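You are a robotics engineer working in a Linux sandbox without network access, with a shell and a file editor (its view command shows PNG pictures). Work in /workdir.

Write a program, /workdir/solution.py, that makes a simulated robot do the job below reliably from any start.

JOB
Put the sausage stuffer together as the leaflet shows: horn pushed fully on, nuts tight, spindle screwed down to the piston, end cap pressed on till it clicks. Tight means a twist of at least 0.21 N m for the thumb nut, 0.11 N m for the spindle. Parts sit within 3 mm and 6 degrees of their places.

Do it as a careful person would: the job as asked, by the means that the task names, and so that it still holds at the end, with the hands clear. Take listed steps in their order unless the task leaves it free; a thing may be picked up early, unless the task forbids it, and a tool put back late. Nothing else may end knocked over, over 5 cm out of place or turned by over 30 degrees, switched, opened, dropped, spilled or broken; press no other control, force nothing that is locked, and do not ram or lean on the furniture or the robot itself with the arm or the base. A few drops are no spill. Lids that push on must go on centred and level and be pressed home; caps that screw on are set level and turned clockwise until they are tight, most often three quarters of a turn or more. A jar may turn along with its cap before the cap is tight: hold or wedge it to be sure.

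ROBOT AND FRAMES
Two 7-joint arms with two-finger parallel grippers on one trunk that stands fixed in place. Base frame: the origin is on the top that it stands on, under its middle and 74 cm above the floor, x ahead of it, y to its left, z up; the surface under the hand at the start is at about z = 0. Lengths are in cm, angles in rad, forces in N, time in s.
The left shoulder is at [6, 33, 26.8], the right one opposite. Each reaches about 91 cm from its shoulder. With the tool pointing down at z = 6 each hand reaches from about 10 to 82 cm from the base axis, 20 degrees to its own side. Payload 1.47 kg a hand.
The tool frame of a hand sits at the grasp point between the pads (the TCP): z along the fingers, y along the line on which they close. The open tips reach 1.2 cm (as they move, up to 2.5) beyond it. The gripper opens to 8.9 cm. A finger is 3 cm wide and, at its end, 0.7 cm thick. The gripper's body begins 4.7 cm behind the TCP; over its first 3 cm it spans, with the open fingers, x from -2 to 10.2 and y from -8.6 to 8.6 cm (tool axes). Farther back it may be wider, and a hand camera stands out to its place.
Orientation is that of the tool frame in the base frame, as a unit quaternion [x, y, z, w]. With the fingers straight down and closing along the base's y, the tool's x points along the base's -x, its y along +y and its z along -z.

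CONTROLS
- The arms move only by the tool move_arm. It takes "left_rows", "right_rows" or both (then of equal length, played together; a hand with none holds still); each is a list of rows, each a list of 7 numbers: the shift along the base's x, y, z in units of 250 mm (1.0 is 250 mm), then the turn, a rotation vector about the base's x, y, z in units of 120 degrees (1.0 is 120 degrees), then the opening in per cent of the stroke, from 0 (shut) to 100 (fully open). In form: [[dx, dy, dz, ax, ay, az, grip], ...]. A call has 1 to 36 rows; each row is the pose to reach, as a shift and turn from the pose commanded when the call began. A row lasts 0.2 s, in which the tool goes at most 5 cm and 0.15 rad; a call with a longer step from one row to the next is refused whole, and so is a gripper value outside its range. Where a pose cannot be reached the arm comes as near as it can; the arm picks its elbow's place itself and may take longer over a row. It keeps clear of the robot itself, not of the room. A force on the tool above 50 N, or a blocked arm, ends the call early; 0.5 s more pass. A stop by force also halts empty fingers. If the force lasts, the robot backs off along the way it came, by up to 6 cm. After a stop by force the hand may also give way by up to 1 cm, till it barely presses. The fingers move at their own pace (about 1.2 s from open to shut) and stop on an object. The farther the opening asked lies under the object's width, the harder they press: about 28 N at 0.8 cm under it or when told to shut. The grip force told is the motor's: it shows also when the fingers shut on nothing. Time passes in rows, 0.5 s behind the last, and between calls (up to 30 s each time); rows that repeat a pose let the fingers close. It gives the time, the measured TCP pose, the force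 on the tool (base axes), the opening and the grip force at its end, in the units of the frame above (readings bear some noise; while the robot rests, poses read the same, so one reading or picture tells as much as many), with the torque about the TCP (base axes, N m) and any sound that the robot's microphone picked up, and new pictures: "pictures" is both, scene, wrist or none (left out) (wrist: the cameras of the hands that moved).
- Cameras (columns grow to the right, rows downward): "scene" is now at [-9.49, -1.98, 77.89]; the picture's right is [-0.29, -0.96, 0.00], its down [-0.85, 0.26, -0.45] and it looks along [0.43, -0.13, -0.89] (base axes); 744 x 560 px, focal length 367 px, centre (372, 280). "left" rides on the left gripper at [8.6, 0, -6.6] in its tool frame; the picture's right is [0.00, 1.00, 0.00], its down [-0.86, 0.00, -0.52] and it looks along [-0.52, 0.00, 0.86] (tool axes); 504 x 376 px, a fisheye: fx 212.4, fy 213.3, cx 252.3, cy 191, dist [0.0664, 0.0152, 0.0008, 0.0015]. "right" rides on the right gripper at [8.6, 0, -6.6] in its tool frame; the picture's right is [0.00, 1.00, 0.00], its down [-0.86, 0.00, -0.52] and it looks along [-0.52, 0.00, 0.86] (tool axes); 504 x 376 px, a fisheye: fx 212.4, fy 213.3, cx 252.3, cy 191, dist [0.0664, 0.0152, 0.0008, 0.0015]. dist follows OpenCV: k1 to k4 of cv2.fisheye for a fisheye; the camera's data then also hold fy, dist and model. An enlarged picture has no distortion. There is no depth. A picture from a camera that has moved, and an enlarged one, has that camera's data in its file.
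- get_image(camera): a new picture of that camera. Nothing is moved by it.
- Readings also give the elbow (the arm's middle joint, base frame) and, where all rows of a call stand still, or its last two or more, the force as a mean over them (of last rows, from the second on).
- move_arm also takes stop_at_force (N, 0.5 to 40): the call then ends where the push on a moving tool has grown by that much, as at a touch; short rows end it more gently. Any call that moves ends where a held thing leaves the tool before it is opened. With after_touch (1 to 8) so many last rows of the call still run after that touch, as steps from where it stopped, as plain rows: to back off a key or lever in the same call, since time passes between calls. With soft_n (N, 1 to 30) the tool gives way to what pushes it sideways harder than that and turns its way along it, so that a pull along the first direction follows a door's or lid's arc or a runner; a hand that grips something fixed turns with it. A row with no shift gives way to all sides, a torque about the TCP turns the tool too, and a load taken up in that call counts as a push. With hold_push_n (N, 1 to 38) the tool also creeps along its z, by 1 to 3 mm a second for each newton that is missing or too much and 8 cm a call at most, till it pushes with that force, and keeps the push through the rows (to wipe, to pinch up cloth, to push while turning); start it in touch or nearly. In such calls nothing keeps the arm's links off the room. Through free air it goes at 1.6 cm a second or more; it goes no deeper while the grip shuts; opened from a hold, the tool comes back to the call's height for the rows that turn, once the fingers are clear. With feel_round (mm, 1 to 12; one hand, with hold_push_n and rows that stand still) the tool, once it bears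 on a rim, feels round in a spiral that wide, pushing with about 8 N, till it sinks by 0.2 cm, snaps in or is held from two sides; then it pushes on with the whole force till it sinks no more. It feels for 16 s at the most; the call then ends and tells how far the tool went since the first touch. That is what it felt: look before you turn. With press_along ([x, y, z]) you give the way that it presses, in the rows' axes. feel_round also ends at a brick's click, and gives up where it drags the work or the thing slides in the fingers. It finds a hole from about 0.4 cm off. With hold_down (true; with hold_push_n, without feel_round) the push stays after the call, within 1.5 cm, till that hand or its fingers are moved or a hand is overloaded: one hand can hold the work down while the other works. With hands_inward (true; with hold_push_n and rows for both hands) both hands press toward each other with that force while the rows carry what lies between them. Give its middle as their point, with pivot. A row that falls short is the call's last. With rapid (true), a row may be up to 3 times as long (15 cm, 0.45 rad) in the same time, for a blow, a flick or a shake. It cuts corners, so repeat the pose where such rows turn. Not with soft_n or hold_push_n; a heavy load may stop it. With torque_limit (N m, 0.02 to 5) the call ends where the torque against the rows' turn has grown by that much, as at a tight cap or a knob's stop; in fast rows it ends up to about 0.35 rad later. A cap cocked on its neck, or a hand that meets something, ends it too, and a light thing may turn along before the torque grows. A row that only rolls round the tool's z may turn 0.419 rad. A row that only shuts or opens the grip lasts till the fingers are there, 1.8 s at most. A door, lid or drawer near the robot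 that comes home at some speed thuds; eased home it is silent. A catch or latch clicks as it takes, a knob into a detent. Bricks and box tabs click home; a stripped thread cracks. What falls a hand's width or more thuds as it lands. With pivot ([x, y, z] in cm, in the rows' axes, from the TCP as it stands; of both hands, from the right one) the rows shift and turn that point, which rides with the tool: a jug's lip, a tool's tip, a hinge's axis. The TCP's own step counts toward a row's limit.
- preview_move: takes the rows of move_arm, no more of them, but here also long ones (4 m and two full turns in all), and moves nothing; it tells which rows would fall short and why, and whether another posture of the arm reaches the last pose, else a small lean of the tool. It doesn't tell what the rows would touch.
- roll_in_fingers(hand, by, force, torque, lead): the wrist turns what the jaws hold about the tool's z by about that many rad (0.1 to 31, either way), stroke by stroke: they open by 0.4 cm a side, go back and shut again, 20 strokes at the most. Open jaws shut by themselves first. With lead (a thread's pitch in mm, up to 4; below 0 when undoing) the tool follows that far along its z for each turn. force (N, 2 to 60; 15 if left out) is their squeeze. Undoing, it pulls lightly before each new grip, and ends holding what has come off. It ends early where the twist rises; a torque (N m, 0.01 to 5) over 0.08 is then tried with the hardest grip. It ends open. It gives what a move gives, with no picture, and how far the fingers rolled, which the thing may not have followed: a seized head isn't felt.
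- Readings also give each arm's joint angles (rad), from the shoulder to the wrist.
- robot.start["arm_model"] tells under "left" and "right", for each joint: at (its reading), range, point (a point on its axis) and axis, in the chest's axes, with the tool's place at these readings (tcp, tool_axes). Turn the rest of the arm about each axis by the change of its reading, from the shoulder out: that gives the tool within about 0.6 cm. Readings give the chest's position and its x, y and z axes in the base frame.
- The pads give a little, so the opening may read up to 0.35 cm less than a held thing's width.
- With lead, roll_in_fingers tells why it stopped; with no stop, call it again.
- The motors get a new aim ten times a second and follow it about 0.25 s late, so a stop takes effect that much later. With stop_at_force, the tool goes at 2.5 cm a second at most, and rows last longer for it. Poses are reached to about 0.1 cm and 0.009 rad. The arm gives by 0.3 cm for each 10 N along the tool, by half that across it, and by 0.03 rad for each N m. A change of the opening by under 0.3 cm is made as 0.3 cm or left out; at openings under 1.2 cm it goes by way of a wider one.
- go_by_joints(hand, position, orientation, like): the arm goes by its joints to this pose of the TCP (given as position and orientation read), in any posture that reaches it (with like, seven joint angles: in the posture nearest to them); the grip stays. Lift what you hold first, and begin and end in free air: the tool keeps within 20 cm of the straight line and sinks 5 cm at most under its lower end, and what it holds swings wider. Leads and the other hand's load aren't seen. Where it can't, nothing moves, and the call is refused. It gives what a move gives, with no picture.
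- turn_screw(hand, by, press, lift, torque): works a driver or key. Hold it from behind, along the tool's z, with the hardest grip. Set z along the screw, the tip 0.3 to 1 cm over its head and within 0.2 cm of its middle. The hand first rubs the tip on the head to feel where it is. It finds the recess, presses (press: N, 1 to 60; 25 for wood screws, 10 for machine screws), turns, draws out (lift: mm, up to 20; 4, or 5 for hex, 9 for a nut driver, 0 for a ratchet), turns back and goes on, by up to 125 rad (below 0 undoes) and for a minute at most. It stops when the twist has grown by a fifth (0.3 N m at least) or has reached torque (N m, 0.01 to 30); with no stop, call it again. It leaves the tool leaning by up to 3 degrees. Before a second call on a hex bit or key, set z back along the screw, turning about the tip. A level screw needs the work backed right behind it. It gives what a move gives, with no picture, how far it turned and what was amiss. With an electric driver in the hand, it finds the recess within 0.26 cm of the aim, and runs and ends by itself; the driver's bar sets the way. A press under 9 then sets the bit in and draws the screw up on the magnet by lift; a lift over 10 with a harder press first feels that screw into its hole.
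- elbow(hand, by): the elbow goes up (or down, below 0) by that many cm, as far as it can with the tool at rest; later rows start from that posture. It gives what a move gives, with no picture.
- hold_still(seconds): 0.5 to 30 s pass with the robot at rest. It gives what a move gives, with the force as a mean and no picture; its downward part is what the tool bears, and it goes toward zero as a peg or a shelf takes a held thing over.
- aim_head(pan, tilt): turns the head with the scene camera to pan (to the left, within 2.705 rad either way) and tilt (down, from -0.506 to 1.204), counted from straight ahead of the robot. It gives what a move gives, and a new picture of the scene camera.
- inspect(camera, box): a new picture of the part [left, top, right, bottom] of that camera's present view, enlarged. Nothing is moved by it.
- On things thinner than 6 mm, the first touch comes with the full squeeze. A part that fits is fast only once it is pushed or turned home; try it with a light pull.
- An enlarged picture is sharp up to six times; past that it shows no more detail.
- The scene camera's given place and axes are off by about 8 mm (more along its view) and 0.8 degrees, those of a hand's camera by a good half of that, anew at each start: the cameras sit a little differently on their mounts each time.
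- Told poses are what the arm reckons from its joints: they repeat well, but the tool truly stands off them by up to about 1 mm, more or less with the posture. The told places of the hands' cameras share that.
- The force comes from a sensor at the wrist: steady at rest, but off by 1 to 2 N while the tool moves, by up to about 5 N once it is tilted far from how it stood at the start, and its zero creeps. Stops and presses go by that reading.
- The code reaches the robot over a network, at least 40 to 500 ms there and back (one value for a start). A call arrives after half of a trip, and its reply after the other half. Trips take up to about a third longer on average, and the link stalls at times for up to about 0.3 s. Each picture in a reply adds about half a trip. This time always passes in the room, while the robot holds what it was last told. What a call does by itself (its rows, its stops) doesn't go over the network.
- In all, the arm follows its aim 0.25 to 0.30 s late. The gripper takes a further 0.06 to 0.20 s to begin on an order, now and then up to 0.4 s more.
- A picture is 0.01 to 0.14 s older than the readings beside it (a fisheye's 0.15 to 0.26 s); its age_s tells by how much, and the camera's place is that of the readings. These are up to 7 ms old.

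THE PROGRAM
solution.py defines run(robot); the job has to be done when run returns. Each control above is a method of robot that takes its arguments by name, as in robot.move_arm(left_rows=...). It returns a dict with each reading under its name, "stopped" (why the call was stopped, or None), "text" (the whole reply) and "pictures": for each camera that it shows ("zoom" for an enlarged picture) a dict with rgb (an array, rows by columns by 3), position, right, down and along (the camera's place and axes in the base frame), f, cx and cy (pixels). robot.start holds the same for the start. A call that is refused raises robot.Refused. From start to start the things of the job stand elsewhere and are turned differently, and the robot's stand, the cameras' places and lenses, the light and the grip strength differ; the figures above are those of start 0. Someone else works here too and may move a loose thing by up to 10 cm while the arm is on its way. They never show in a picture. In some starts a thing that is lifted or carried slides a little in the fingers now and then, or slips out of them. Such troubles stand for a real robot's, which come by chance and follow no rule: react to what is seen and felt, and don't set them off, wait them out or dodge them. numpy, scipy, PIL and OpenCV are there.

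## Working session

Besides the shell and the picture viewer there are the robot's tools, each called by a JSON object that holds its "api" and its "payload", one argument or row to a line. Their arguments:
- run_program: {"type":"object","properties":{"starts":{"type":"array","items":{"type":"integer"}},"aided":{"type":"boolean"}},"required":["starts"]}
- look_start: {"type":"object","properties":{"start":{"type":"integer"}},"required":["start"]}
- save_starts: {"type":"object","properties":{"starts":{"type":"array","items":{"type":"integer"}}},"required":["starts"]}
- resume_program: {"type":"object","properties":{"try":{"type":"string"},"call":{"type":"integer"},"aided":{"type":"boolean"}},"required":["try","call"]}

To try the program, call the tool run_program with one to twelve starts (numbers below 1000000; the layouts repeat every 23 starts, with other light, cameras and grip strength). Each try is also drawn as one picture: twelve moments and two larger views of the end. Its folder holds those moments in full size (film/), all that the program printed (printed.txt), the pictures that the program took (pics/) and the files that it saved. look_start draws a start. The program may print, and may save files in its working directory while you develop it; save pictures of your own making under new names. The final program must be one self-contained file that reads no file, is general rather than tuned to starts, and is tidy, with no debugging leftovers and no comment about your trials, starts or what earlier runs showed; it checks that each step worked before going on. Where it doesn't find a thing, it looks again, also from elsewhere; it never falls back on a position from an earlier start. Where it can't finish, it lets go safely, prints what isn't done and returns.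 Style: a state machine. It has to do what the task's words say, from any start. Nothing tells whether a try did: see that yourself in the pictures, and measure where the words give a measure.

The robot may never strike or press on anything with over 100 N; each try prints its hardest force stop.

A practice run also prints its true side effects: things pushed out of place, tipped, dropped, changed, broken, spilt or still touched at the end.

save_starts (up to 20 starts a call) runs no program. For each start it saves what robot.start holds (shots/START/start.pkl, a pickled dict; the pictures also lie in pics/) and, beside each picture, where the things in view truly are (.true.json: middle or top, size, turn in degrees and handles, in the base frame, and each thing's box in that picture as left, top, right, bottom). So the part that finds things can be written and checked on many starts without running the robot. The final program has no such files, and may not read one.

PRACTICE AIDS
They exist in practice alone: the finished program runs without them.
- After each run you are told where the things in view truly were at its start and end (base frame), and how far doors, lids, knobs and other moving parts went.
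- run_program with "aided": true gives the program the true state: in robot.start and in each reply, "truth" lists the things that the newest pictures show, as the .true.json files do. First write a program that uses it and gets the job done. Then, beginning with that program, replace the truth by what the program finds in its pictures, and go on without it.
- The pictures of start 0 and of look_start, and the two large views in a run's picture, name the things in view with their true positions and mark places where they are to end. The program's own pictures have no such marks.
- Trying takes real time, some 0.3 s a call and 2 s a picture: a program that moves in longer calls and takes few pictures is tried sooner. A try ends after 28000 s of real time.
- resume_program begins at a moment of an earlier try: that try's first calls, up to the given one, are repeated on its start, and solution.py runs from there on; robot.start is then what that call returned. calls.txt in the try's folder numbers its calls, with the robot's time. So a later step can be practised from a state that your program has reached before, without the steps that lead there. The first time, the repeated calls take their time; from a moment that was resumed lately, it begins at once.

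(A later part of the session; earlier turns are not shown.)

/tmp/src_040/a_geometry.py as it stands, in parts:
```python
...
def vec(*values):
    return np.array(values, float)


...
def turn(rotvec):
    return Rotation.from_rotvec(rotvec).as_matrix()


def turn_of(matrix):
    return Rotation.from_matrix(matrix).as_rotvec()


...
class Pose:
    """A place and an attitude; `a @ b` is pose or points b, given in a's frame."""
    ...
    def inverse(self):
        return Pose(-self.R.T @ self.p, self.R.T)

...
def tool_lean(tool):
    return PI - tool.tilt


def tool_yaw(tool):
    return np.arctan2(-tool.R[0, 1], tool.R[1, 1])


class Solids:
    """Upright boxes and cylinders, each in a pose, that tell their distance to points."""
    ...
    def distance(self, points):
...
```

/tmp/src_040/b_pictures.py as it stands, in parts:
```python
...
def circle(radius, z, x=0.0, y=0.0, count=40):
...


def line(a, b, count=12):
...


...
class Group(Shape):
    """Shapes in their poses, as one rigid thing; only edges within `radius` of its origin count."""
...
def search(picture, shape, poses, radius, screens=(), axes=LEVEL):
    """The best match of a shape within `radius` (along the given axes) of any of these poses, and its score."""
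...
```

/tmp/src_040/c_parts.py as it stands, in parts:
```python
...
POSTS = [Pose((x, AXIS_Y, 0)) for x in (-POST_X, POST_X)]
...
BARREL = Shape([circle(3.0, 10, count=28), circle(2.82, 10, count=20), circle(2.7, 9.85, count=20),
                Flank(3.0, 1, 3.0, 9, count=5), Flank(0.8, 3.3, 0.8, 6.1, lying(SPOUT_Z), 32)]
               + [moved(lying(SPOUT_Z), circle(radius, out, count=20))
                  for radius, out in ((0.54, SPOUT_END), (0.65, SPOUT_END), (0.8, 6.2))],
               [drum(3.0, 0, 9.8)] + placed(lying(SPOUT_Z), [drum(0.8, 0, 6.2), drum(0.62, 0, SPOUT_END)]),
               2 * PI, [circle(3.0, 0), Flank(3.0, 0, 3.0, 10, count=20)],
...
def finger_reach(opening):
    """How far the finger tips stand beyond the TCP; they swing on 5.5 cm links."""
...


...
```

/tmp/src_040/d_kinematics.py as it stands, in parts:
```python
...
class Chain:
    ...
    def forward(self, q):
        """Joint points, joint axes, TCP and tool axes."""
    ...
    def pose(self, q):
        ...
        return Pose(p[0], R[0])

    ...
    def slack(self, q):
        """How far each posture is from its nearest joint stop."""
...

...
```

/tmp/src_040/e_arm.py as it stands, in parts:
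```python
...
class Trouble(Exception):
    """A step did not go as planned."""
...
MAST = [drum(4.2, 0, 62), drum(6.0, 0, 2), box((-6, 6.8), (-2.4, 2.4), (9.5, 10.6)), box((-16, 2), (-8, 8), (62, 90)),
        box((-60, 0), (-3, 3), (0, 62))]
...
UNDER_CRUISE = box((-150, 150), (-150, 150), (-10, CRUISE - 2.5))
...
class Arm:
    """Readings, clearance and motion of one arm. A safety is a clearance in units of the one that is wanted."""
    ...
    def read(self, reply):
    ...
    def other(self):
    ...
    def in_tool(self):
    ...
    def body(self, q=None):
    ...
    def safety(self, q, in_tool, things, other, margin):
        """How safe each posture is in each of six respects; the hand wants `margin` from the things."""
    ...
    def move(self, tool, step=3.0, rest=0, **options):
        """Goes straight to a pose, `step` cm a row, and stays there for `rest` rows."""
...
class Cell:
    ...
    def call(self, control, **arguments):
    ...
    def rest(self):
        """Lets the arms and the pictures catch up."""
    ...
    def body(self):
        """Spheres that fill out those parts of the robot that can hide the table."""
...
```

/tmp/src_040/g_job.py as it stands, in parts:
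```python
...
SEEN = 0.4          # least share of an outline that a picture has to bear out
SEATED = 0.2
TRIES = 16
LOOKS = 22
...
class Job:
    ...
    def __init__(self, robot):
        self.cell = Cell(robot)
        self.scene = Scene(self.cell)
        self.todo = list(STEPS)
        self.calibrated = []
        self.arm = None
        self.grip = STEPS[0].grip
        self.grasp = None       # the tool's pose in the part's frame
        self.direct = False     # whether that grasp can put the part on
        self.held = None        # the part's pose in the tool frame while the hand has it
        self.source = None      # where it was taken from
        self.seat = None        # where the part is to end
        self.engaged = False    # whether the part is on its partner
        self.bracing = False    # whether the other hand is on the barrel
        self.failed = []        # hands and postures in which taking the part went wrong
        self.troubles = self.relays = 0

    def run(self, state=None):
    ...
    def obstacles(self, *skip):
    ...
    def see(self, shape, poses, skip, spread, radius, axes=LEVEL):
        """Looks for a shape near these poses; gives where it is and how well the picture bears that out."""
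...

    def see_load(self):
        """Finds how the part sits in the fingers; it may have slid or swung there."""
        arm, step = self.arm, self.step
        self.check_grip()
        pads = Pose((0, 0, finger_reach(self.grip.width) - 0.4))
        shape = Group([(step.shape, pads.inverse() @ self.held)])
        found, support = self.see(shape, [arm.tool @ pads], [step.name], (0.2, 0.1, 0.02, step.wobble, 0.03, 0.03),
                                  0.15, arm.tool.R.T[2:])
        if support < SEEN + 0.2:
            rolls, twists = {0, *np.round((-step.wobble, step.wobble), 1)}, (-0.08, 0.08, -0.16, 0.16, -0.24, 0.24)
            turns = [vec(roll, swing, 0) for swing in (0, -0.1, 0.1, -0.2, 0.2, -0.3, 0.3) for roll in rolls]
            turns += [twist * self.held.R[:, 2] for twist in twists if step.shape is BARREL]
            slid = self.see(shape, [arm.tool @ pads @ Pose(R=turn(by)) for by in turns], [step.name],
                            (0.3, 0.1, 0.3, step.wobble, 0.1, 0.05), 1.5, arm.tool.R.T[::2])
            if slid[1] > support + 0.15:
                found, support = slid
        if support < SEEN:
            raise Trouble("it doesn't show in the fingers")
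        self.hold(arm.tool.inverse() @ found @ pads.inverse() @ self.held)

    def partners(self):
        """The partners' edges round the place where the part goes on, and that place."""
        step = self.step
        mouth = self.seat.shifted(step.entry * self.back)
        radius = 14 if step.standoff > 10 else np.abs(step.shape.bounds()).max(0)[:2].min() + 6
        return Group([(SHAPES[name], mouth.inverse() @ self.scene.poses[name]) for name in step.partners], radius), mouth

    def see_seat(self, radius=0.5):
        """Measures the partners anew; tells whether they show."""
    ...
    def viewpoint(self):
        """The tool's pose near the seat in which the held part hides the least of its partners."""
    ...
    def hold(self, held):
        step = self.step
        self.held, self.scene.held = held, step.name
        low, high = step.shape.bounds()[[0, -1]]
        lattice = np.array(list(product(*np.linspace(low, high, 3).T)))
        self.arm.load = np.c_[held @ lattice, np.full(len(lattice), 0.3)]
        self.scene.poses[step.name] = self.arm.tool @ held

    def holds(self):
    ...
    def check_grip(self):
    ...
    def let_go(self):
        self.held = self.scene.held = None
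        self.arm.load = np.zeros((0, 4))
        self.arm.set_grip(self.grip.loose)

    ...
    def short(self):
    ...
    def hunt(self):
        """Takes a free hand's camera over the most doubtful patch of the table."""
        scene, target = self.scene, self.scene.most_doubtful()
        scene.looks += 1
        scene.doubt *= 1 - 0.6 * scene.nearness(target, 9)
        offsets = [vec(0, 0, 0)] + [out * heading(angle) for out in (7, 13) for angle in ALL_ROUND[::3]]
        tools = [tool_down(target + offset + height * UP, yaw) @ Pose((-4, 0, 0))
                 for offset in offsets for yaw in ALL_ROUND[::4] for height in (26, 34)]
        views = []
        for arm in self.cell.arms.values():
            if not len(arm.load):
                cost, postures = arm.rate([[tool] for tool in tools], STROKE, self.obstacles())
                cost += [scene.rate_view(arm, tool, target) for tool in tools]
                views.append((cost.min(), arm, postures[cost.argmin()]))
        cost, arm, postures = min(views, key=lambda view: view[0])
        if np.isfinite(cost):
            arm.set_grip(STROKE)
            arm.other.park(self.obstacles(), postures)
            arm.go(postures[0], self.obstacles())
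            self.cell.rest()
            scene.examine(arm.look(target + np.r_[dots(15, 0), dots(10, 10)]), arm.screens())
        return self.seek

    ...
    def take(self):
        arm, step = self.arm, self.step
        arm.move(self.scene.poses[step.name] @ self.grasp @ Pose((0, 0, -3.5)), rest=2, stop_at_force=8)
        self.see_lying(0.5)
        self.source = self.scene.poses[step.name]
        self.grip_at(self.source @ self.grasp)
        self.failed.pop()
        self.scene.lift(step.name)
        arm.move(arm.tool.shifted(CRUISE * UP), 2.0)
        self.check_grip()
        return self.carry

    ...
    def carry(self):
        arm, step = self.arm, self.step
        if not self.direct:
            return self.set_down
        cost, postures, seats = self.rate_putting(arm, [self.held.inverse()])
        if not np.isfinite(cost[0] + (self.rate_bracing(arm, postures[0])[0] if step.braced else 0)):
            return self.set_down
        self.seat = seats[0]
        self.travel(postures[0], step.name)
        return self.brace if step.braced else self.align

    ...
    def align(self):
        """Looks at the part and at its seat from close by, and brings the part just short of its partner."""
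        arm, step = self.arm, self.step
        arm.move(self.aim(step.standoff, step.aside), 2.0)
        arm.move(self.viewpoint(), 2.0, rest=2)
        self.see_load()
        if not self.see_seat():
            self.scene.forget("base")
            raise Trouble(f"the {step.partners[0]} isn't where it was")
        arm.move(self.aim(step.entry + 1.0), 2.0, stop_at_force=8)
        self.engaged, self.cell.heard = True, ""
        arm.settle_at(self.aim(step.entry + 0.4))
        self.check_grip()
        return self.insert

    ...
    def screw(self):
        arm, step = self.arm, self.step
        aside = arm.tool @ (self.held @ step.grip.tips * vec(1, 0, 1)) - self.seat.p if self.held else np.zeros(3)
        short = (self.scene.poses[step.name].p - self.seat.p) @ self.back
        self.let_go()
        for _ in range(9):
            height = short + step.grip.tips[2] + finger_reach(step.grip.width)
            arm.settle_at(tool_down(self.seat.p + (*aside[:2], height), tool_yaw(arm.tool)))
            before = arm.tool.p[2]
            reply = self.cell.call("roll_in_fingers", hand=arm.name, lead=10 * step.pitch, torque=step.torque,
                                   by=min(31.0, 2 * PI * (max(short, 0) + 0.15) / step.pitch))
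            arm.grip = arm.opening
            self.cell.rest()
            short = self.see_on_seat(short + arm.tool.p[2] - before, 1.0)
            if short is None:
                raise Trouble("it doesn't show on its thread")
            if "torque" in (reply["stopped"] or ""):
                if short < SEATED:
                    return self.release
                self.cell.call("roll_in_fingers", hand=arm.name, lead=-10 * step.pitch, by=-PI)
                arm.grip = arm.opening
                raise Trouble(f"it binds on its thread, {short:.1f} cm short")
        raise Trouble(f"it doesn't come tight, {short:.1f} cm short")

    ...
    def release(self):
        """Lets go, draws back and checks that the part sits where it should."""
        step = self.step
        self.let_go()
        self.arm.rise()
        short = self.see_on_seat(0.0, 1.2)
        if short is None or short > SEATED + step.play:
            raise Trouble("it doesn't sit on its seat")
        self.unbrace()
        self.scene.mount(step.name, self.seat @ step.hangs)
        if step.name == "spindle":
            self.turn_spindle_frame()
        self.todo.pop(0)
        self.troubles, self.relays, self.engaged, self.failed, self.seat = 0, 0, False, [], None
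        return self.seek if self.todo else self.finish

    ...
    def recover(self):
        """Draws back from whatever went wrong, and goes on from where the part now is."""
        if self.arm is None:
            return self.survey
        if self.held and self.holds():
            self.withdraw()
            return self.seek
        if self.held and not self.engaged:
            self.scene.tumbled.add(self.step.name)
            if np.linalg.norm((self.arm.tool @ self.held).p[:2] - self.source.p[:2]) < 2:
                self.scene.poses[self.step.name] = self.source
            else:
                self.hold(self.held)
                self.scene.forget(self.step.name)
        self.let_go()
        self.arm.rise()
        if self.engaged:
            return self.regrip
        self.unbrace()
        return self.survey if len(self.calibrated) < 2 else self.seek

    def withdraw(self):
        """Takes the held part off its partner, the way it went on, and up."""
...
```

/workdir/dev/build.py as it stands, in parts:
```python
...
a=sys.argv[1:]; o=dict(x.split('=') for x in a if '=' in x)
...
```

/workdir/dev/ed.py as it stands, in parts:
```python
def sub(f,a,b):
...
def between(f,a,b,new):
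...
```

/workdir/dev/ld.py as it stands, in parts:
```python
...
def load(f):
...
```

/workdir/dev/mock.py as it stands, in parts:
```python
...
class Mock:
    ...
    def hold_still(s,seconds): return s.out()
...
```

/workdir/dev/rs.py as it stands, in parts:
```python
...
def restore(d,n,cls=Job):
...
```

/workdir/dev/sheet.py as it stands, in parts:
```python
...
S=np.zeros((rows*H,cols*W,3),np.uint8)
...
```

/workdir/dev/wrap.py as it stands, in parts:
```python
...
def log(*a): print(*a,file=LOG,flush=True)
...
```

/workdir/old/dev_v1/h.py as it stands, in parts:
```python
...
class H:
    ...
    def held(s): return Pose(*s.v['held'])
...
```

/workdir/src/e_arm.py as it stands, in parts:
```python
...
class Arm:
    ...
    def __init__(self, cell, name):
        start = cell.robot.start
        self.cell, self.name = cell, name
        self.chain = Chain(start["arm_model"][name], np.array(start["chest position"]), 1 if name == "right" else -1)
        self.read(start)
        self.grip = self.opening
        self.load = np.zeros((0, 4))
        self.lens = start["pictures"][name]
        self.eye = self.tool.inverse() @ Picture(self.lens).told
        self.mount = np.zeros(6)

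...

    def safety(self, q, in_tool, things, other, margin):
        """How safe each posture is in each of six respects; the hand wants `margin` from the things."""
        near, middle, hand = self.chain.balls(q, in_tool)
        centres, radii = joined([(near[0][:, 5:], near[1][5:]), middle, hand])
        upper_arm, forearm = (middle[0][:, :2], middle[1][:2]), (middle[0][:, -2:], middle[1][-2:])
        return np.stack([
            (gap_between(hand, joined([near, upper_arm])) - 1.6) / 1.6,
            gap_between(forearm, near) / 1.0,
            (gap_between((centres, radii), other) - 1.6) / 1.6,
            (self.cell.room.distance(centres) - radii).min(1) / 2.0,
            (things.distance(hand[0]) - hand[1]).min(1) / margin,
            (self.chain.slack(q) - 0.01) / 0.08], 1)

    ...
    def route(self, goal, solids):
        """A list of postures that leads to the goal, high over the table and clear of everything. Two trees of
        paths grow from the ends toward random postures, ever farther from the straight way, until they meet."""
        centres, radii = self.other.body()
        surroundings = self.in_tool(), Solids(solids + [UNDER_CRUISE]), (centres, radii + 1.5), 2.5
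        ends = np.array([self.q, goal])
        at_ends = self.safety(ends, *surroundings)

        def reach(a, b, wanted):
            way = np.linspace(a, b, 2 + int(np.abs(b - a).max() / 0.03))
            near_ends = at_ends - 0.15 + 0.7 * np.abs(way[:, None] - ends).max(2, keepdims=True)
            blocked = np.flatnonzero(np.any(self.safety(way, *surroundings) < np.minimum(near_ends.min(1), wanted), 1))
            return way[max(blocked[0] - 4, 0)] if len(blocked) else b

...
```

```bash
cd /workdir && python dev/sheet.py pics/s.png 4 0.75 runs/040_start153/v0128* runs/040_start153/v0141* runs/040_start153/v0142* runs/040_start153/v0154*
```

```text
(no output)
```

View /workdir/pics/s.png

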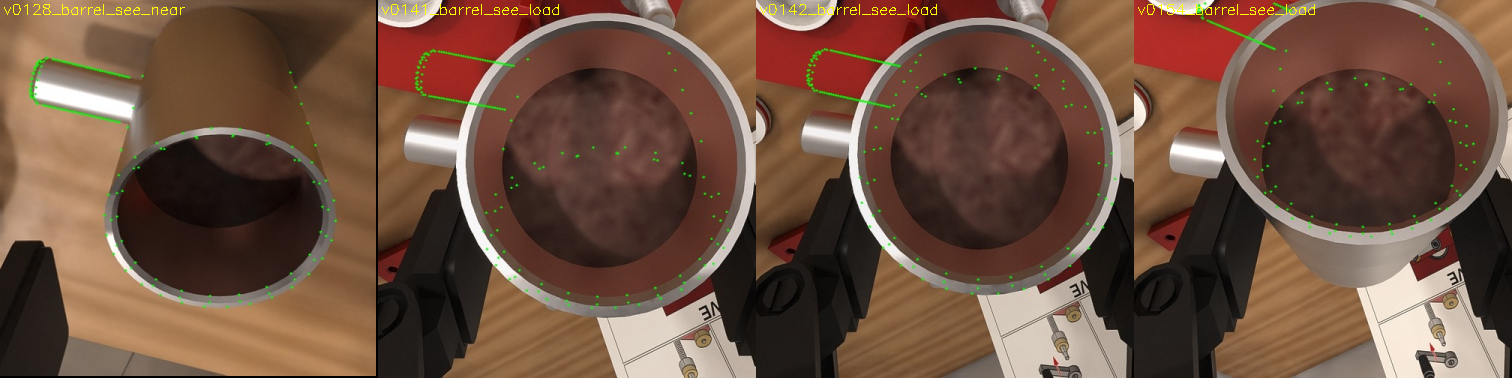

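```bash
cd /workdir && sed -n 129,142p runs/040_start153/calls.txt | cut -c1-170; ls runs/040_start153/film | head -20; cat > /tmp/v.py <<'EOF'
exec(open('/workdir/dev/rs.py').read())
for n in (131,138):
    j=restore('040_start153',n); print(n,j.arm.q.round(2),j.arm.tool.p.round(1),round(tool_yaw(j.arm.tool),2),round(tool_lean(j.arm.tool),2),j.arm.force,j.arm.opening,j.arm.squeeze)
EOF
python /tmp/v.py; grep -h "see_load" runs/0[34]*/log.txt | awk '{print}' | python -c "
import sys,re
import numpy as np
n=0
for l in sys.stdin:
    m=re.search(r'sup (\S+) d \[(.*?)\] \[(.*?)\]',l); s=float(m[1]); r=np.array(m[3].split(),float); n+=1
    if s>.5 and abs(r[1])>5: print(l.strip()[:90])
print(n)" | tail -22
```

```text
129 191.3 s move_arm
130 193.3 s move_arm
131 195.3 s move_arm
132 198.7 s move_arm
133 199.8 s go_by_joints
134 202.4 s move_arm
135 203.6 s go_by_joints
136 205.6 s move_arm
137 207.4 s move_arm
138 208.4 s go_by_joints
139 209.3 s move_arm
140 211.0 s move_arm
141 211.2 s inspect
142 211.5 s inspect
00_0s.png
01_10s.png
02_38s.png
03_57s.png
04_89s.png
05_106s.png
06_140s.png
07_167s.png
08_209s.png
09_250s.png
10_312s.png
11_348s.png
131 [ 0.63 -1.12  0.46  2.75  0.41  1.48  0.42] [ 12.1 -12.8  23. ] -2.76 0.0 [ 0.3  0.  -4. ] 5.99 27.7
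138 [ 0.58 -0.39 -0.01  2.42 -0.01  1.12 -1.8 ] [ 35.8 -14.1  23. ] -0.77 0.0 [ 0.7  0.  -3.8] 5.97 27.5
#513 see_load sup 0.77 d [ 0.69 -0.05  1.32] [-0.  18.1 -0. ] at [39.14 -9.8  22.26] -90.4
#527 see_load sup 0.71 d [ 0.59 -0.06  1.34] [ 0.  17.3 -0. ] at [39.14 -9.9  22.12] -90.4
#541 see_load sup 0.74 d [ 0.7  -0.07  1.25] [ 0.  16.5  0. ] at [39.15 -9.76 22.29] -92.2
#555 see_load sup 0.78 d [ 0.59 -0.06  1.33] [ 0.  17.2 -0. ] at [39.12 -9.96 22.23] -89.8
#569 see_load sup 0.73 d [ 0.78 -0.06  1.07] [-0.  15.9  0. ] at [39.11 -9.67 22.36] -90.1
#539 see_load sup 0.51 d [ 0.48 -0.01  0.03] [ 0.   9.5 -0. ] at [ 34.83 -12.32  23.53] 91
#115 see_load sup 0.56 d [-0.12 -0.06  0.11] [-0.2 -7.9 -0. ] at [ 36.01 -14.19  21.33] -4
#205 see_load sup 0.85 d [-0.13 -0.02  0.04] [ 0.3 -6.3  0.3] at [15.82 -3.33  2.89] -114.
#285 see_load sup 0.65 d [ 0.71  0.03 -0.57] [ -0.  -12.1  -0. ] at [35.41 14.02 20.15] -1
#90 see_load sup 0.90 d [-0.17  0.02  0.07] [-1.  -7.9  0.3] at [23.9  -6.49  2.69] 146.4
#462 see_load sup 0.71 d [-0.04  0.02 -0.08] [ 0.2 -8.5 -1.2] at [34.73 -6.11 22.45] 80.1
#475 see_load sup 0.73 d [-0.05  0.03 -0.07] [ 0.2 -7.9 -1. ] at [34.71 -6.14 22.45] 84.5
#488 see_load sup 0.71 d [-0.05  0.01 -0.1 ] [ 0.  -7.8 -1. ] at [34.73 -6.13 22.47] 82.5
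#272 see_load sup 0.63 d [-0.18 -0.    0.1 ] [0.1 5.9 0.2] at [33.63 12.58 19.51] 171.9
#297 see_load sup 0.64 d [ 0.23 -0.01  0.02] [ 0.3 12.1  2.7] at [ 30.99 -26.71  21.34] 13
#118 see_load sup 0.86 d [ 0.03 -0.03 -0.13] [2.1 7.5 0.3] at [23.62  3.56  2.87] 92.4
#262 see_load sup 0.59 d [-0.27 -0.01  0.1 ] [-0.   6.  -0.1] at [ 39.76 -15.06  19.49] 10
#327 see_load sup 0.58 d [-0.16 -0.01  0.13] [0.  6.8 0.1] at [34.31  4.42 19.54] 112.5
#158 see_load sup 0.87 d [-0.12  0.04 -0.03] [-0.7 -7.1 -0. ] at [26.61 -5.38  2.87] 85.5
#114 see_load sup 0.86 d [-0.09 -0.03 -0.04] [ 0.9 -8.5  0.5] at [ 26.54 -19.67   2.93] -1
#547 see_load sup 0.61 d [-0.32  0.03 -0.59] [ 0.1 -6.6 -0.9] at [36.47 20.07 14.97] 179.2
1223
```

```bash
cd /workdir && export OMP_NUM_THREADS=1; cat > /tmp/v.py <<'EOF'
exec(open('/workdir/dev/rs.py').read())
j=restore('040_start153',131); a=j.arm
_r=Arm.route
def route(s,goal,solids):
    R=_r(s,goal,solids)
    if len(s.load):
        surf=np.concatenate([circle(3,z)[0] for z in (0,1,2,3,5)]+[line((0,-3,3.4),(0,-6.6,3.4))[0]]); S=Solids(j.obstacles('barrel')+MAST)
        print('ends',s.safety(np.array([s.q,goal]),s.in_tool(),Solids(solids+[UNDER_CRUISE]),s.other.body(),2.5).round(2))
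        for p,q in zip(R,R[1:]):
            print('leg',p.round(2),q.round(2))
            for x in np.linspace(p,q,12):
                T=s.chain.pose(x); print('   ',T.p.round(1),round(tool_yaw(T),2),round(tool_lean(T),2),'gap',S.distance(T@j.held@surf).min().round(1),'model',(S.distance(T@s.load[:,:3]).min()-.3).round(1))
    return R
Arm.route=route
j.carry(); print([ (j.scene.poses['base']@p.p).round(1) for p in POSTS])
EOF
python /tmp/v.py | cut -c1-150
```

```text
ends [[ 3.83  8.64 13.62  3.14  1.78  5.03]
 [13.12 15.16 17.25  8.15  1.04  9.08]]
leg [ 0.63 -1.12  0.46  2.75  0.41  1.48  0.42] [ 0.74 -1.09 -0.38  2.53  0.35  1.67 -1.9 ]
    [ 12.2 -12.8  23. ] -2.76 0.0 gap 8.5 model 6.3
    [ 12.3 -12.7  24.5] -2.57 0.06 gap 7.8 model 5.7
    [ 12.5 -12.8  25.9] -2.37 0.13 gap 6.9 model 5.6
    [ 12.8 -12.9  27.4] -2.17 0.19 gap 6.6 model 6.0
    [ 13.2 -13.2  28.8] -1.97 0.25 gap 6.7 model 6.0
    [ 13.7 -13.6  30.1] -1.76 0.32 gap 7.4 model 5.8
    [ 14.2 -14.2  31.4] -1.56 0.38 gap 8.5 model 6.1
    [ 14.8 -14.8  32.6] -1.36 0.44 gap 9.8 model 7.0
    [ 15.5 -15.6  33.7] -1.18 0.5 gap 10.4 model 8.4
    [ 16.2 -16.5  34.7] -1.01 0.57 gap 11.1 model 10.1
    [ 17.  -17.4  35.6] -0.86 0.63 gap 11.9 model 12.0
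    [ 17.8 -18.5  36.3] -0.72 0.69 gap 12.9 model 13.8
leg [ 0.74 -1.09 -0.38  2.53  0.35  1.67 -1.9 ] [ 0.56 -0.4   0.    2.42  0.    1.12 -1.81]
    [ 17.8 -18.5  36.3] -0.72 0.69 gap 12.9 model 13.8
    [ 19.7 -18.   35.2] -0.75 0.62 gap 14.4 model 14.6
    [ 21.6 -17.6  34.1] -0.77 0.54 gap 14.4 model 14.4
    [ 23.5 -17.2  33. ] -0.79 0.47 gap 12.0 model 12.4
    [ 25.3 -16.9  31.9] -0.81 0.4 gap 9.7 model 10.6
    [ 27.  -16.6  30.7] -0.82 0.34 gap 7.6 model 9.1
    [ 28.7 -16.3  29.5] -0.82 0.27 gap 5.8 model 7.4
    [ 30.3 -16.   28.3] -0.82 0.21 gap 4.1 model 5.8
    [ 31.8 -15.6  27.1] -0.82 0.15 gap 2.7 model 4.0
    [ 33.2 -15.2  25.8] -0.81 0.1 gap 1.9 model 2.7
    [ 34.6 -14.7  24.5] -0.79 0.05 gap 2.0 model 2.6
    [ 35.8 -14.1  23.1] -0.77 0.0 gap 2.0 model 2.6
[array([32.8, -9.1, -0. ]), array([ 38.8, -19.1,  -0. ])]
```

```bash
cd /workdir && cat > dev/x7.py <<'EOF'

def experiment(j):
    c=j.cell; call=c.call; k=[0]
    def snap(tag):
        c.robot.r.hold_still(seconds=.5); im=c.robot.r.get_image(camera=j.arm.name)['pictures'][j.arm.name]['rgb']; k[0]+=1
        cv2.imwrite(f'x{k[0]:02d}_{tag}.jpg',np.asarray(im,np.uint8)[:,:,::-1]); a=j.arm
        log(k[0],tag,a.tool.p.round(1),'lean',round(tool_lean(a.tool),2),'up in tool',a.tool.R[2].round(2),'F',a.force,'M',c.robot.last and c.robot.last[a.name+'_moment'],a.opening,a.squeeze)
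    def spy(control,**kw):
        r=call(control,**kw); snap(control); return r
    snap('start'); c.call=spy; j.carry()
EOF
python dev/build.py dev resume=040_start153:131 x=dev/x7.py
```

```text
2356 lines
```

{"api": "resume_program", "payload": {
  "try": "040_start153",
  "call": 131
}}

```text
start 153: the program ran to its end; ended at 219 s after 23 calls; force stops 0; side effects: st barrel is still touched; picture: runs/041_start153/film.png
truly, at the start (base frame, cm): stuffer base middle [32.0, -16.3, 7.9], turned -59.0 degrees; drip dish middle [6.6, -22.2, 1.1], turned 30.0 degrees; stuffer barrel middle [12.0, -10.9, 5.0], turned -173.0 degrees; stuffing horn middle [21.5, 15.2, 2.7], turned -101.0 degrees; piston middle [28.9, -33.3, 2.1], turned 20.0 degrees; crossbar middle [42.3, -38.4, 0.6], turned -103.0 degrees; spacer ring middle [34.0, 16.7, 0.4], turned 41.0 degrees; crank middle [35.7, 6.0, 2.2], turned -162.0 degrees; thumb nut middle [14.6, -20.9, 0.7], turned -173.0 degrees; thumb nut middle [31.9, -43.4, 0.7], turned 101.0 degrees; spindle middle [20.2, 8.8, 6.6], turned -101.0 degrees; end cap middle [40.5, 12.6, 0.9], turned -34.0 degrees; leaflet middle [61.0, -10.1, 13.3], turned -90.0 degrees; parts rest middle [20.9, 12.3, 1.6], turned -101.0 degrees
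truly, at the end (base frame, cm): stuffer base middle [32.0, -16.3, 7.9], turned -59.0 degrees; drip dish middle [26.6, -19.6, 2.1], turned -59.0 degrees; stuffer barrel middle [35.2, -15.7, 18.1], turned -56.0 degrees; stuffing horn middle [21.5, 15.2, 2.7], turned -101.0 degrees; piston middle [28.9, -33.3, 2.1], turned 20.0 degrees; crossbar middle [42.3, -38.4, 0.6], turned -103.0 degrees; spacer ring middle [34.0, 16.7, 0.4], turned 41.0 degrees; crank middle [35.7, 6.0, 2.2], turned -162.0 degrees; thumb nut middle [14.6, -20.9, 0.7], turned -173.0 degrees; thumb nut middle [31.9, -43.4, 0.7], turned 101.0 degrees; spindle middle [20.2, 8.8, 6.6], turned -101.0 degrees; end cap middle [40.5, 12.6, 0.9], turned -34.0 degrees; leaflet middle [61.0, -10.1, 13.3], turned -90.0 degrees; parts rest middle [20.9, 12.3, 1.6], turned -101.0 degrees
```

```bash
cd /workdir && grep -v "^#" runs/041_start153/log.txt | cut -c1-170; python dev/sheet.py pics/s.png 4 0.6 runs/041_start153/x0*.jpg
```

```text
1 start [ 12.1 -12.8  23. ] lean 0.0 up in tool [ 0.  0. -1.] F [ 0.3  0.  -4. ] M None 5.99 27.7
2 move_arm [ 14.  -13.8  30.8] lean 0.34 up in tool [ 0.25 -0.22 -0.94] F [ 0.8  0.3 -3.9] M [-0.1, 0.07, 0.04] 5.99 27.7
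3 go_by_joints [ 14.  -13.9  30.8] lean 0.34 up in tool [ 0.25 -0.22 -0.94] F [ 0.7  0.5 -3.4] M [-0.14, 0.05, 0.04] 5.99 27.8
4 move_arm [ 17.7 -18.4  36.4] lean 0.69 up in tool [ 0.6   0.22 -0.77] F [ 0.9  0.5 -3.9] M [-0.12, 0.08, 0.09] 5.97 27.1
5 go_by_joints [ 17.7 -18.5  36.4] lean 0.68 up in tool [ 0.59  0.22 -0.78] F [ 0.4  0.3 -3.7] M [-0.12, 0.02, 0.06] 5.97 27.4
6 move_arm [ 27.9 -16.5  30.1] lean 0.31 up in tool [ 0.29  0.08 -0.95] F [ 0.5  0.3 -3.8] M [-0.07, 0.09, 0.03] 5.97 27.7
7 move_arm [ 35.8 -14.1  23.2] lean 0.01 up in tool [ 0.01  0.   -1.  ] F [ 0.3  0.3 -3.3] M [0.0, 0.08, 0.01] 5.97 27.2
8 go_by_joints [ 35.8 -14.1  23.1] lean 0.0 up in tool [ 0. -0. -1.] F [ 0.4  0.2 -3.9] M [0.0, 0.09, 0.0] 5.97 26.9
```

View /workdir/pics/s.png

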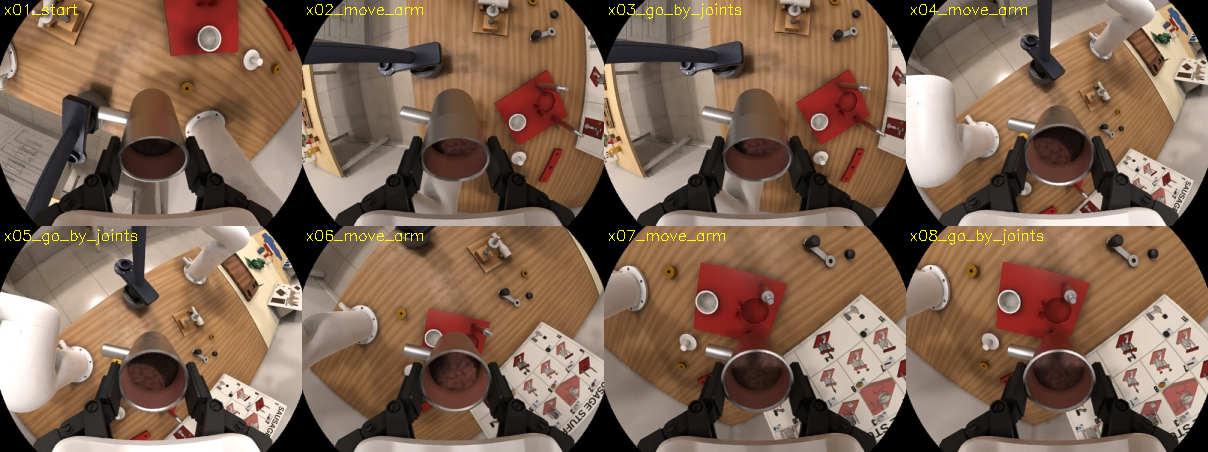

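```bash
cd /workdir && for s in "151 piston" "152 cap"; do set -- $s; grep -B5 -A9 "TROUBLE it doesn't sit" runs/040_start$1/log.txt | grep -v "^--" | cut -c1-150 | head -32; echo; done; grep -B9 "TROUBLE it sticks" runs/040_start156/log.txt | cut -c1-170; ls runs/040_start150/v*horn*seat*
```

```text
#322 t=687 real=986 piston insert right
   #323 move_arm right stop_at_force=10.0 soft_n=1.5 ->  row 18 (right hand): force [ 34.75 -11.81  13.44] F [-0.8, -0.9, 1.7] M [0.06, -0.04, -0.01] 
   #331 see_load sup 0.62 d [0.   0.01 0.  ] [ 0.   0.8 -0. ] at [ 34.79 -11.81  11.34] 24.5
#331 t=701 real=1008 piston release right
   #334 look sup 0.79 d [ 0.11 -0.03  0.21] [0. 0. 0.] at [ 34.78 -11.81   8.01] 58.5
   TROUBLE it doesn't sit on its seat
#334 t=705 real=1012 piston recover right
#336 t=709 real=1015 piston regrip right
   #337 look sup 0.71 d [ 0.09 -0.01 -1.24] [0. 0. 0.] at [ 34.76 -11.82   8.15] 58.5
   #339 move_arm right stop_at_force=8.0 ->  [ 34.69 -11.95  13.6 ] F [-0.4, -0.4, 0.6] M [0.06, -0.04, -0.01] open 2.69 0.2
#340 t=715 real=1020 piston insert right
   #341 move_arm right stop_at_force=10.0 soft_n=1.5 ->  row 4 (right hand): force [ 34.74 -11.9   13.62] F [-0.5, -0.5, 1.4] M [0.04, 0.02, -0.01] op
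   #349 see_load sup 0.69 d [0.07 0.03 0.13] [ 0.   0.9 -0. ] at [ 34.69 -11.84  11.37] -34.4
#349 t=727 real=1038 piston release right
   #352 look sup 0.82 d [ 0.06 -0.05  0.24] [0. 0. 0.] at [ 34.78 -11.86   8.03] 58.5
   TROUBLE it doesn't sit on its seat
#352 t=731 real=1042 piston recover right
#354 t=735 real=1045 piston regrip right
   #355 look sup 0.62 d [ 0.02 -0.03 -1.17] [0. 0. 0.] at [ 34.74 -11.88   8.22] 58.5
   #356 see_seat sup 0.81 d [ 0.05 -0.11 -0.01] [ 0.  0. -0.] at [ 34.82 -11.9   10.98] 58.5
   #357 look sup 0.76 d [ 0.02 -0.04 -1.49] [0. 0. 0.] at [ 34.86 -11.91   7.89] 58.5
   #359 move_arm right stop_at_force=8.0 ->  [ 34.85 -11.83  13.23] F [-0.2, -0.8, 1.0] M [0.11, -0.03, -0.01] open 2.69 0.0
#360 t=743 real=1053 piston insert right
   #361 move_arm right stop_at_force=10.0 soft_n=1.5 ->  row 3 (right hand): force [ 34.85 -11.83  13.23] F [-0.8, -1.4, 1.8] M [0.12, -0.03, -0.01] o
   #363 see_load sup 0.67 d [-0.02  0.05  0.07] [-0. -0.  0.] at [ 34.88 -11.79  11.07] -154.1

   #602 move_arm left stop_at_force=8.0 ->  [37.45 -5.03 28.29] F [0.4, -1.0, 0.2] M [0.14, 0.06, 0.01] open 0.0 22.9
   #603 move_arm left stop_at_force=3.0 ->  row 7 (left hand): force [37.43 -5.06 27.13] F [0.1, -0.9, 0.8] M [0.16, 0.01, 0.01] open 0.0 21.9
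   #621 move_arm left  ->  [37.41 -4.93 26.86] F [-1.5, 2.3, 26.6] M [0.19, 0.09, 0.0] open 0.0 21.9 heard: snap
#633 t=1425 real=1843 cap release left
   #636 look sup 0.81 d [ 0.02 -0.05  0.22] [0. 0. 0.] at [37.46 -5.09 23.03] 3.0
   TROUBLE it doesn't sit on its seat
#636 t=1427 real=1846 cap recover left
#637 t=1428 real=1846 cap regrip left
   #638 look sup 0.79 d [ 0.01 -0.04 -0.33] [0. 0. 0.] at [37.45 -5.09 22.97] 3.0
   #640 move_arm left stop_at_force=8.0 ->  [37.44 -5.12 25.71] F [0.0, -0.9, 0.1] M [0.14, 0.0, 0.01] open 3.59 0.1
#641 t=1433 real=1851 cap insert left
   #642 move_arm left stop_at_force=10.0 soft_n=1.5 ->  row 5 (left hand): force [37.44 -5.1  25.69] F [-0.5, -1.1, 0.5] M [0.14, 0.03, 0.0] open 2.21
   #652 see_load sup 0.63 d [ 0.04 -0.01  0.07] [-0.  0. -0.] at [37.42 -5.06 23.52] 21.0
#652 t=1445 real=1881 cap click left
   #656 move_arm left stop_at_force=8.0 ->  [37.48 -5.05 28.33] F [0.3, -0.8, 0.3] M [0.12, 0.05, 0.01] open 0.0 22.7

   #342 see_load sup 0.88 d [ 0.01 -0.03  0.01] [ 0.   0.3 -0. ] at [ 15.7  -11.9   20.58] -142.3
   #343 see_seat sup 0.63 d [ 0.03  0.08 -0.01] [0.  0.  0.3] at [ 15.75 -11.85  15.8 ] -17.4
   #344 move_arm left stop_at_force=8.0 ->  [ 15.67 -11.82  19.52] F [0.2, -1.2, -0.4] M [0.16, 0.02, 0.0] open 3.0 27.2
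   #345 move_arm left stop_at_force=8.0 ->  [ 15.69 -11.83  18.94] F [0.3, -1.0, -0.7] M [0.13, 0.03, -0.01] open 3.0 27.8
   #346 move_arm left stop_at_force=8.0 ->  [ 15.69 -11.95  19.05] F [0.1, -1.2, -0.5] M [0.14, 0.01, -0.01] open 3.0 28.2
   #347 move_arm left stop_at_force=8.0 ->  [ 15.73 -11.84  18.91] F [0.3, -0.9, -0.7] M [0.12, 0.04, -0.01] open 3.0 27.9
#347 t=647 real=809 first nut insert left
   #348 move_arm left stop_at_force=10.0 soft_n=1.5 ->  row 6 (left hand): force [ 15.61 -11.8   17.75] F [1.1, -5.2, -10.2] M [0.03, 0.07, -0.02] open 2.95 27.5
   #350 see_load sup 0.89 d [0.   0.02 0.  ] [0.  0.1 0. ] at [ 15.63 -11.87  16.34] -1.7
   TROUBLE it sticks 0.6 cm short
runs/040_start150/v0232_horn_see_seat.jpg
```

```bash
cd /workdir && python - <<'EOF'
import re,glob,numpy as np,collections
D=collections.defaultdict(list); S=collections.defaultdict(list)
for f in glob.glob('runs/03[3-9]*/log.txt')+glob.glob('runs/040*/log.txt'):
    st=None
    for l in open(f):
        m=re.match(r'#\d+ t=\S+ real=\S+ (.*) (\w+) (left|right)',l)
        if m: st=m[1],m[2]; continue
        m=re.search(r'(look|see_on_seat) sup (\S+) d \[(.*?)\]',l)
        if m and st and st[1]=='release':
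            d=np.array(m[3].split(),float); S[st[0]].append(float(m[2]))
            if float(m[2])>.4: D[st[0]].append(d[2] if st[0]!='horn' else -d[1])
for k,v in D.items(): print(k.ljust(11),len(v),'short',np.percentile(v,[0,5,50,95,100]).round(2),'support',np.percentile(S[k],[0,5,50]).round(2))
EOF
ls runs/040_start150/v*horn* | tr '\n' ' '; python dev/sheet.py pics/s.png 3 0.8 $(ls runs/040_start150/v*horn_look* | tail -1) runs/040_start150/film/11_*
```

```text
dish        49 short [-0.1  -0.09 -0.04 -0.    0.03] support [0.89 0.91 0.96]
barrel      43 short [-0.07 -0.06 -0.04 -0.01  0.01] support [0.62 0.68 0.78]
horn        41 short [-0.29 -0.21 -0.11  0.01  0.98] support [0.64 0.84 0.89]
piston      41 short [-0.12 -0.11 -0.02  0.09  0.24] support [0.67 0.75 0.82]
crossbar    39 short [-0.14 -0.13 -0.07  0.    0.03] support [0.67 0.68 0.76]
first nut   37 short [-0.08 -0.07  0.    0.06  0.1 ] support [0.78 0.8  0.9 ]
second nut  36 short [-0.08 -0.06  0.01  0.08  0.11] support [0.82 0.84 0.92]
spindle     34 short [-0.22 -0.1  -0.04  0.01  0.04] support [0.76 0.78 0.86]
ring        34 short [-0.17 -0.16 -0.11 -0.06 -0.02] support [0.65 0.73 0.82]
crank       31 short [-0.36 -0.22 -0.12 -0.04  0.06] support [0.31 0.34 0.71]
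cap         30 short [-0.08 -0.08 -0.01  0.15  0.22] support [0.77 0.77 0.92]
runs/040_start150/v0147_horn_see_near.jpg runs/040_start150/v0149_horn_see_near.jpg runs/040_start150/v0161_horn_see_load.jpg runs/040_start150/v0170_horn_see_near.jpg runs/040_start150/v0172_horn_see_near.jpg runs/040_start150/v0200_horn_see_near.jpg runs/040_start150/v0202_horn_see_near.jpg runs/040_start150/v0231_horn_see_load.jpg runs/040_start150/v0232_horn_see_seat.jpg runs/040_start150/v0282_horn_see_load.jpg runs/040_start150/v0285_horn_look.jpg 
```

View /workdir/pics/s.png

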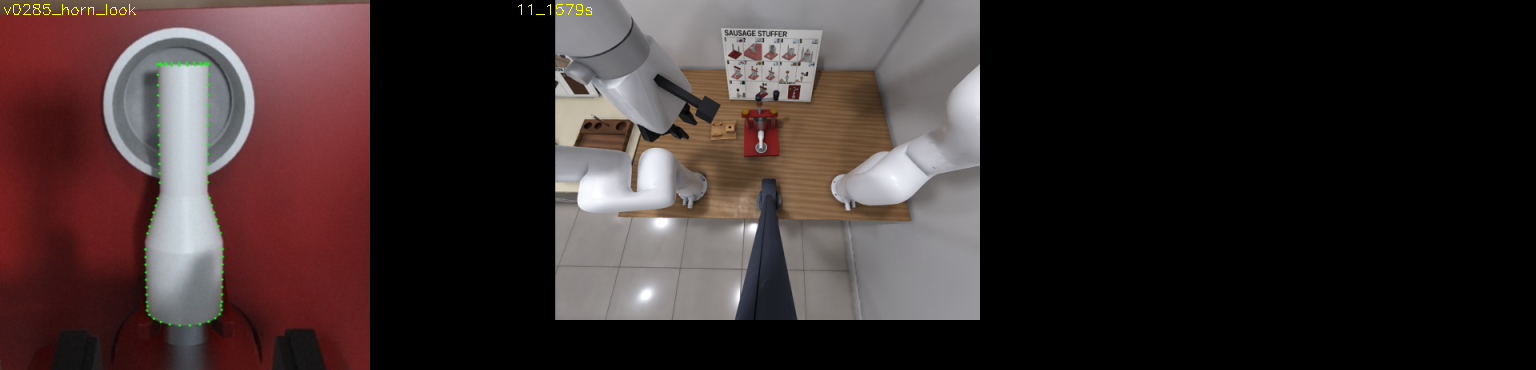

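```bash
cd /workdir && export OMP_NUM_THREADS=1; cat > /tmp/e5.py <<'EOF'
exec(open('/workdir/dev/ed.py').read())
sub(E,'''        self.load = np.zeros((0, 4))
''','''        self.load = np.zeros((0, 4))     # spheres in the tool frame round what the hand holds
        self.upright = np.zeros(3)       # the axis of a load that is to be carried upright, in the tool frame
''')
sub(E,'''How safe each posture is in each of six respects;''','''How safe each posture is in each of seven respects;''')
sub(E,'''    def safety(self, q, in_tool, things, other, margin):''','''    def safety(self, q, in_tool, things, other, margin, upright=np.zeros(3)):''')
sub(E,'''            (self.chain.slack(q) - 0.01) / 0.08], 1)''','''            (self.chain.slack(q) - 0.01) / 0.08,
            1.5 - 2 * np.linalg.norm((self.chain.forward(q)[3] @ upright)[:, :2], axis=1)], 1)''')
sub(E,'''Solids(solids + [UNDER_CRUISE]), (centres, radii + 1.5), 2.5
''','''Solids(solids + [UNDER_CRUISE]), (centres, radii + 1.5), 2.5, self.upright
''')
sub(G,'''        self.arm.load = np.c_[held @ lattice, np.full(len(lattice), 0.3)]
''','''        self.arm.load = np.c_[held @ lattice, np.full(len(lattice), 0.3)]
        self.arm.upright = held.R[:, 2] * (step.shape is BARREL and self.source.tilt < 1)
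''')
sub(G,'''        self.arm.load = np.zeros((0, 4))
''','''        self.arm.load, self.arm.upright = np.zeros((0, 4)), np.zeros(3)
''')
between(G,'    def see_load(self):','    def partners(self):','''    def see_load(self):
        """Finds how the part sits in the fingers, where it may have slid or swung; tells whether it shows."""
        arm, step, before = self.arm, self.step, self.held
        self.check_grip()
        pads = Pose((0, 0, finger_reach(self.grip.width) - 0.4))
        shape = Group([(step.shape, pads.inverse() @ before)])
        found, support = self.see(shape, [arm.tool @ pads], [step.name], (0.2, 0.1, 0.02, step.wobble, 0.03, 0.03),
                                  0.15, arm.tool.R.T[2:])
        rolls = {0, *np.round((-step.wobble, step.wobble), 1)}
        slight = [vec(roll, swing, 0) for swing in (0, -0.1, 0.1, -0.2, 0.2, -0.3, 0.3) for roll in rolls]
        slight += [twist * before.R[:, 2] for twist in (-0.08, 0.08, -0.16, 0.16, -0.24, 0.24) if step.shape is BARREL]
        wide = [vec(0, 0, 0)] + [vec(0, side * swing, 0) for swing in np.arange(0.4, 1.25, 0.1) for side in (-1, 1)]
        for turns, enough in ((slight, SEEN + 0.2), (wide, SEEN)):
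            if support < enough:
                slid = self.see(shape, [arm.tool @ pads @ Pose(R=turn(by)) for by in turns], [step.name],
                                (0.3, 0.1, 0.3, step.wobble, 0.1, 0.05), 1.5, arm.tool.R.T[::2])
                found, support = slid if slid[1] > support + 0.15 else (found, support)
        if support >= SEEN:
            self.hold(arm.tool.inverse() @ found @ pads.inverse() @ before)
        if np.linalg.norm(turn_of(self.held.R @ before.R.T)) > 0.25:
            raise Trouble("it has swung in the fingers")
        return support >= SEEN

    def check_load(self):
        if not self.see_load():
            raise Trouble("it doesn't show in the fingers")

''')
sub(G,'''        arm.move(self.viewpoint(), 2.0, rest=2)
        self.see_load()''','''        arm.move(self.viewpoint(), 2.0, rest=2)
        self.check_load()''')
sub(G,'''        self.cell.rest()
        self.see_load()
        if self.short() > step.travel''','''        self.cell.rest()
        self.check_load()
        if self.short() > step.travel''')
sub(G,'''        self.troubles = self.relays = 0
''','''        self.fumbles = 0        # troubles since the hand took the part
        self.troubles = self.relays = 0
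''')
sub(G,'''        self.failed.pop()
''','''        self.failed.pop()
        self.fumbles = 0
''')
sub(G,'''        if self.held and self.holds():
            self.withdraw()
''','''        if self.held and self.holds():
            self.fumbles += 1
            self.withdraw()
''')
sub(G,'''        if not self.direct:
            return self.set_down
''','''        if not self.direct or self.fumbles > 2:
            return self.set_down
''')
sub(G,'''        if short is None or short > SEATED + step.play:''','''        if short is None or short > SHOWS_SEATED + step.play:''')
sub(G,'''                if short < SEATED:''','''                if short < SHOWS_SEATED:''')
sub(G,'''SEATED = 0.2
''','''SEATED = 0.2        # how far short of its seat a part may be felt to stop
SHOWS_SEATED = 0.3  # and how far short it may show; heights are hard to see from above
''')
EOF
python /tmp/e5.py; grep -n "see_load\|check_load" src/g_job.py; cat > /tmp/v.py <<'EOF'
exec(open('/workdir/dev/rs.py').read())
_r=Arm.route
def route(s,goal,solids):
    t=time.time(); R=_r(s,goal,solids)
    if len(s.load): print(len(R),'legs, max lean',max(tool_lean(s.chain.pose(x)) for p,q in zip(R,R[1:]) for x in np.linspace(p,q,12)).round(2),round(time.time()-t,1),'s',end=' | ')
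    return R
Arm.route=route
for d in sorted(glob.glob('/workdir/runs/040*')+glob.glob('/workdir/runs/035*')):
    for f in sorted(glob.glob(d+'/ck*.pkl')):
        ck=pickle.load(open(f,'rb'))
        if ck['state']=='carry' and ck['job']['todo'][0][1]=='barrel' and ck['job']['direct']:
            j=restore(d.split('/')[-1],int(f[-8:-4])); j.hold(j.held); print(d[-3:],end=' ')
            try: j.carry()
            except Exception as e: print('FAIL',repr(e)[:60],end=' ')
            break
EOF
python /tmp/v.py
```

```text
120:    def see_load(self):
143:    def check_load(self):
144:        if not self.see_load():
531:        self.see_load()
568:        self.check_load()
590:        self.check_load()
685:            self.see_load()
136 3 legs, max lean 0.09 0.4 s | 137 3 legs, max lean 0.06 0.3 s | 138 4 legs, max lean 0.03 0.6 s | 139 3 legs, max lean 0.15 1.9 s | 140 3 legs, max lean 0.1 0.4 s | 141 3 legs, max lean 0.18 4.3 s | 142 3 legs, max lean 0.04 0.4 s | 143 3 legs, max lean 0.24 0.9 s | 144 3 legs, max lean 0.03 1.0 s | 145 3 legs, max lean 0.1 0.9 s | 146 3 legs, max lean 0.06 0.4 s | 147 3 legs, max lean 0.04 0.4 s | 148 4 legs, max lean 0.11 0.4 s | 149 4 legs, max lean 0.02 0.4 s | 150 3 legs, max lean 0.02 0.3 s | 151 3 legs, max lean 0.15 0.7 s | 152 4 legs, max lean 0.14 0.5 s | 153 3 legs, max lean 0.16 0.7 s | 154 4 legs, max lean 0.17 1.9 s | 155 3 legs, max lean 0.03 0.8 s | 156 3 legs, max lean 0.25 0.4 s | 157 3 legs, max lean 0.01 0.3 s | 158 3 legs, max lean 0.06 0.7 s | 159 3 legs, max lean 0.0 0.2 s | 
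```

```bash
cd /workdir && python dev/build.py dev resume=040_start153:138 stop=horn:seek
```

```text
2360 lines
```

{"api": "resume_program", "payload": {
  "try": "040_start153",
  "call": 138
}}

```text
start 153: the program ran to its end; ended at 1039 s after 274 calls; force stops 0; side effects: none; picture: runs/042_start153/film.png
truly, at the start (base frame, cm): stuffer base middle [32.0, -16.3, 7.9], turned -59.0 degrees; drip dish middle [6.6, -22.2, 1.1], turned 30.0 degrees; stuffer barrel middle [12.0, -10.9, 5.0], turned -173.0 degrees; stuffing horn middle [21.5, 15.2, 2.7], turned -101.0 degrees; piston middle [28.9, -33.3, 2.1], turned 20.0 degrees; crossbar middle [42.3, -38.4, 0.6], turned -103.0 degrees; spacer ring middle [34.0, 16.7, 0.4], turned 41.0 degrees; crank middle [35.7, 6.0, 2.2], turned -162.0 degrees; thumb nut middle [14.6, -20.9, 0.7], turned -173.0 degrees; thumb nut middle [31.9, -43.4, 0.7], turned 101.0 degrees; spindle middle [20.2, 8.8, 6.6], turned -101.0 degrees; end cap middle [40.5, 12.6, 0.9], turned -34.0 degrees; leaflet middle [61.0, -10.1, 13.3], turned -90.0 degrees; parts rest middle [20.9, 12.3, 1.6], turned -101.0 degrees
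truly, at the end (base frame, cm): stuffer base middle [32.1, -16.4, 7.9], turned -59.0 degrees; drip dish middle [26.6, -19.6, 2.1], turned -59.0 degrees; stuffer barrel middle [34.5, -15.0, 6.0], turned -59.0 degrees; stuffing horn middle [21.5, 15.2, 2.7], turned -101.0 degrees; piston middle [28.9, -33.3, 2.1], turned 20.0 degrees; crossbar middle [42.3, -38.4, 0.6], turned -103.0 degrees; spacer ring middle [34.0, 16.7, 0.4], turned 41.0 degrees; crank middle [35.7, 6.0, 2.2], turned -162.0 degrees; thumb nut middle [17.2, -24.1, 0.7], turned -180.0 degrees; thumb nut middle [31.9, -43.4, 0.7], turned 101.0 degrees; spindle middle [20.2, 8.8, 6.6], turned -101.0 degrees; end cap middle [40.5, 12.6, 0.9], turned -34.0 degrees; leaflet middle [61.0, -10.1, 13.3], turned -90.0 degrees; parts rest middle [20.9, 12.3, 1.6], turned -101.0 degrees
barrel: it doesn't show in the fingers
barrel: it doesn't show in the fingers
barrel: it doesn't show in the fingers
barrel: it isn't where it was
barrel: the left arm was stopped in row 3 (left hand): the held thing left the tool; the commanded pose is now the measured one
barrel: it isn't where it was
barrel: it isn't where it was
barrel: it lies too badly for this grasp
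barrel: it had to be pushed clear
barrel: it isn't where it was
barrel: it isn't where it was
barrel: it isn't where it was
barrel: it isn't where it was
barrel: it had to be pushed clear
calls 412 t 1038.5 real 1259
```

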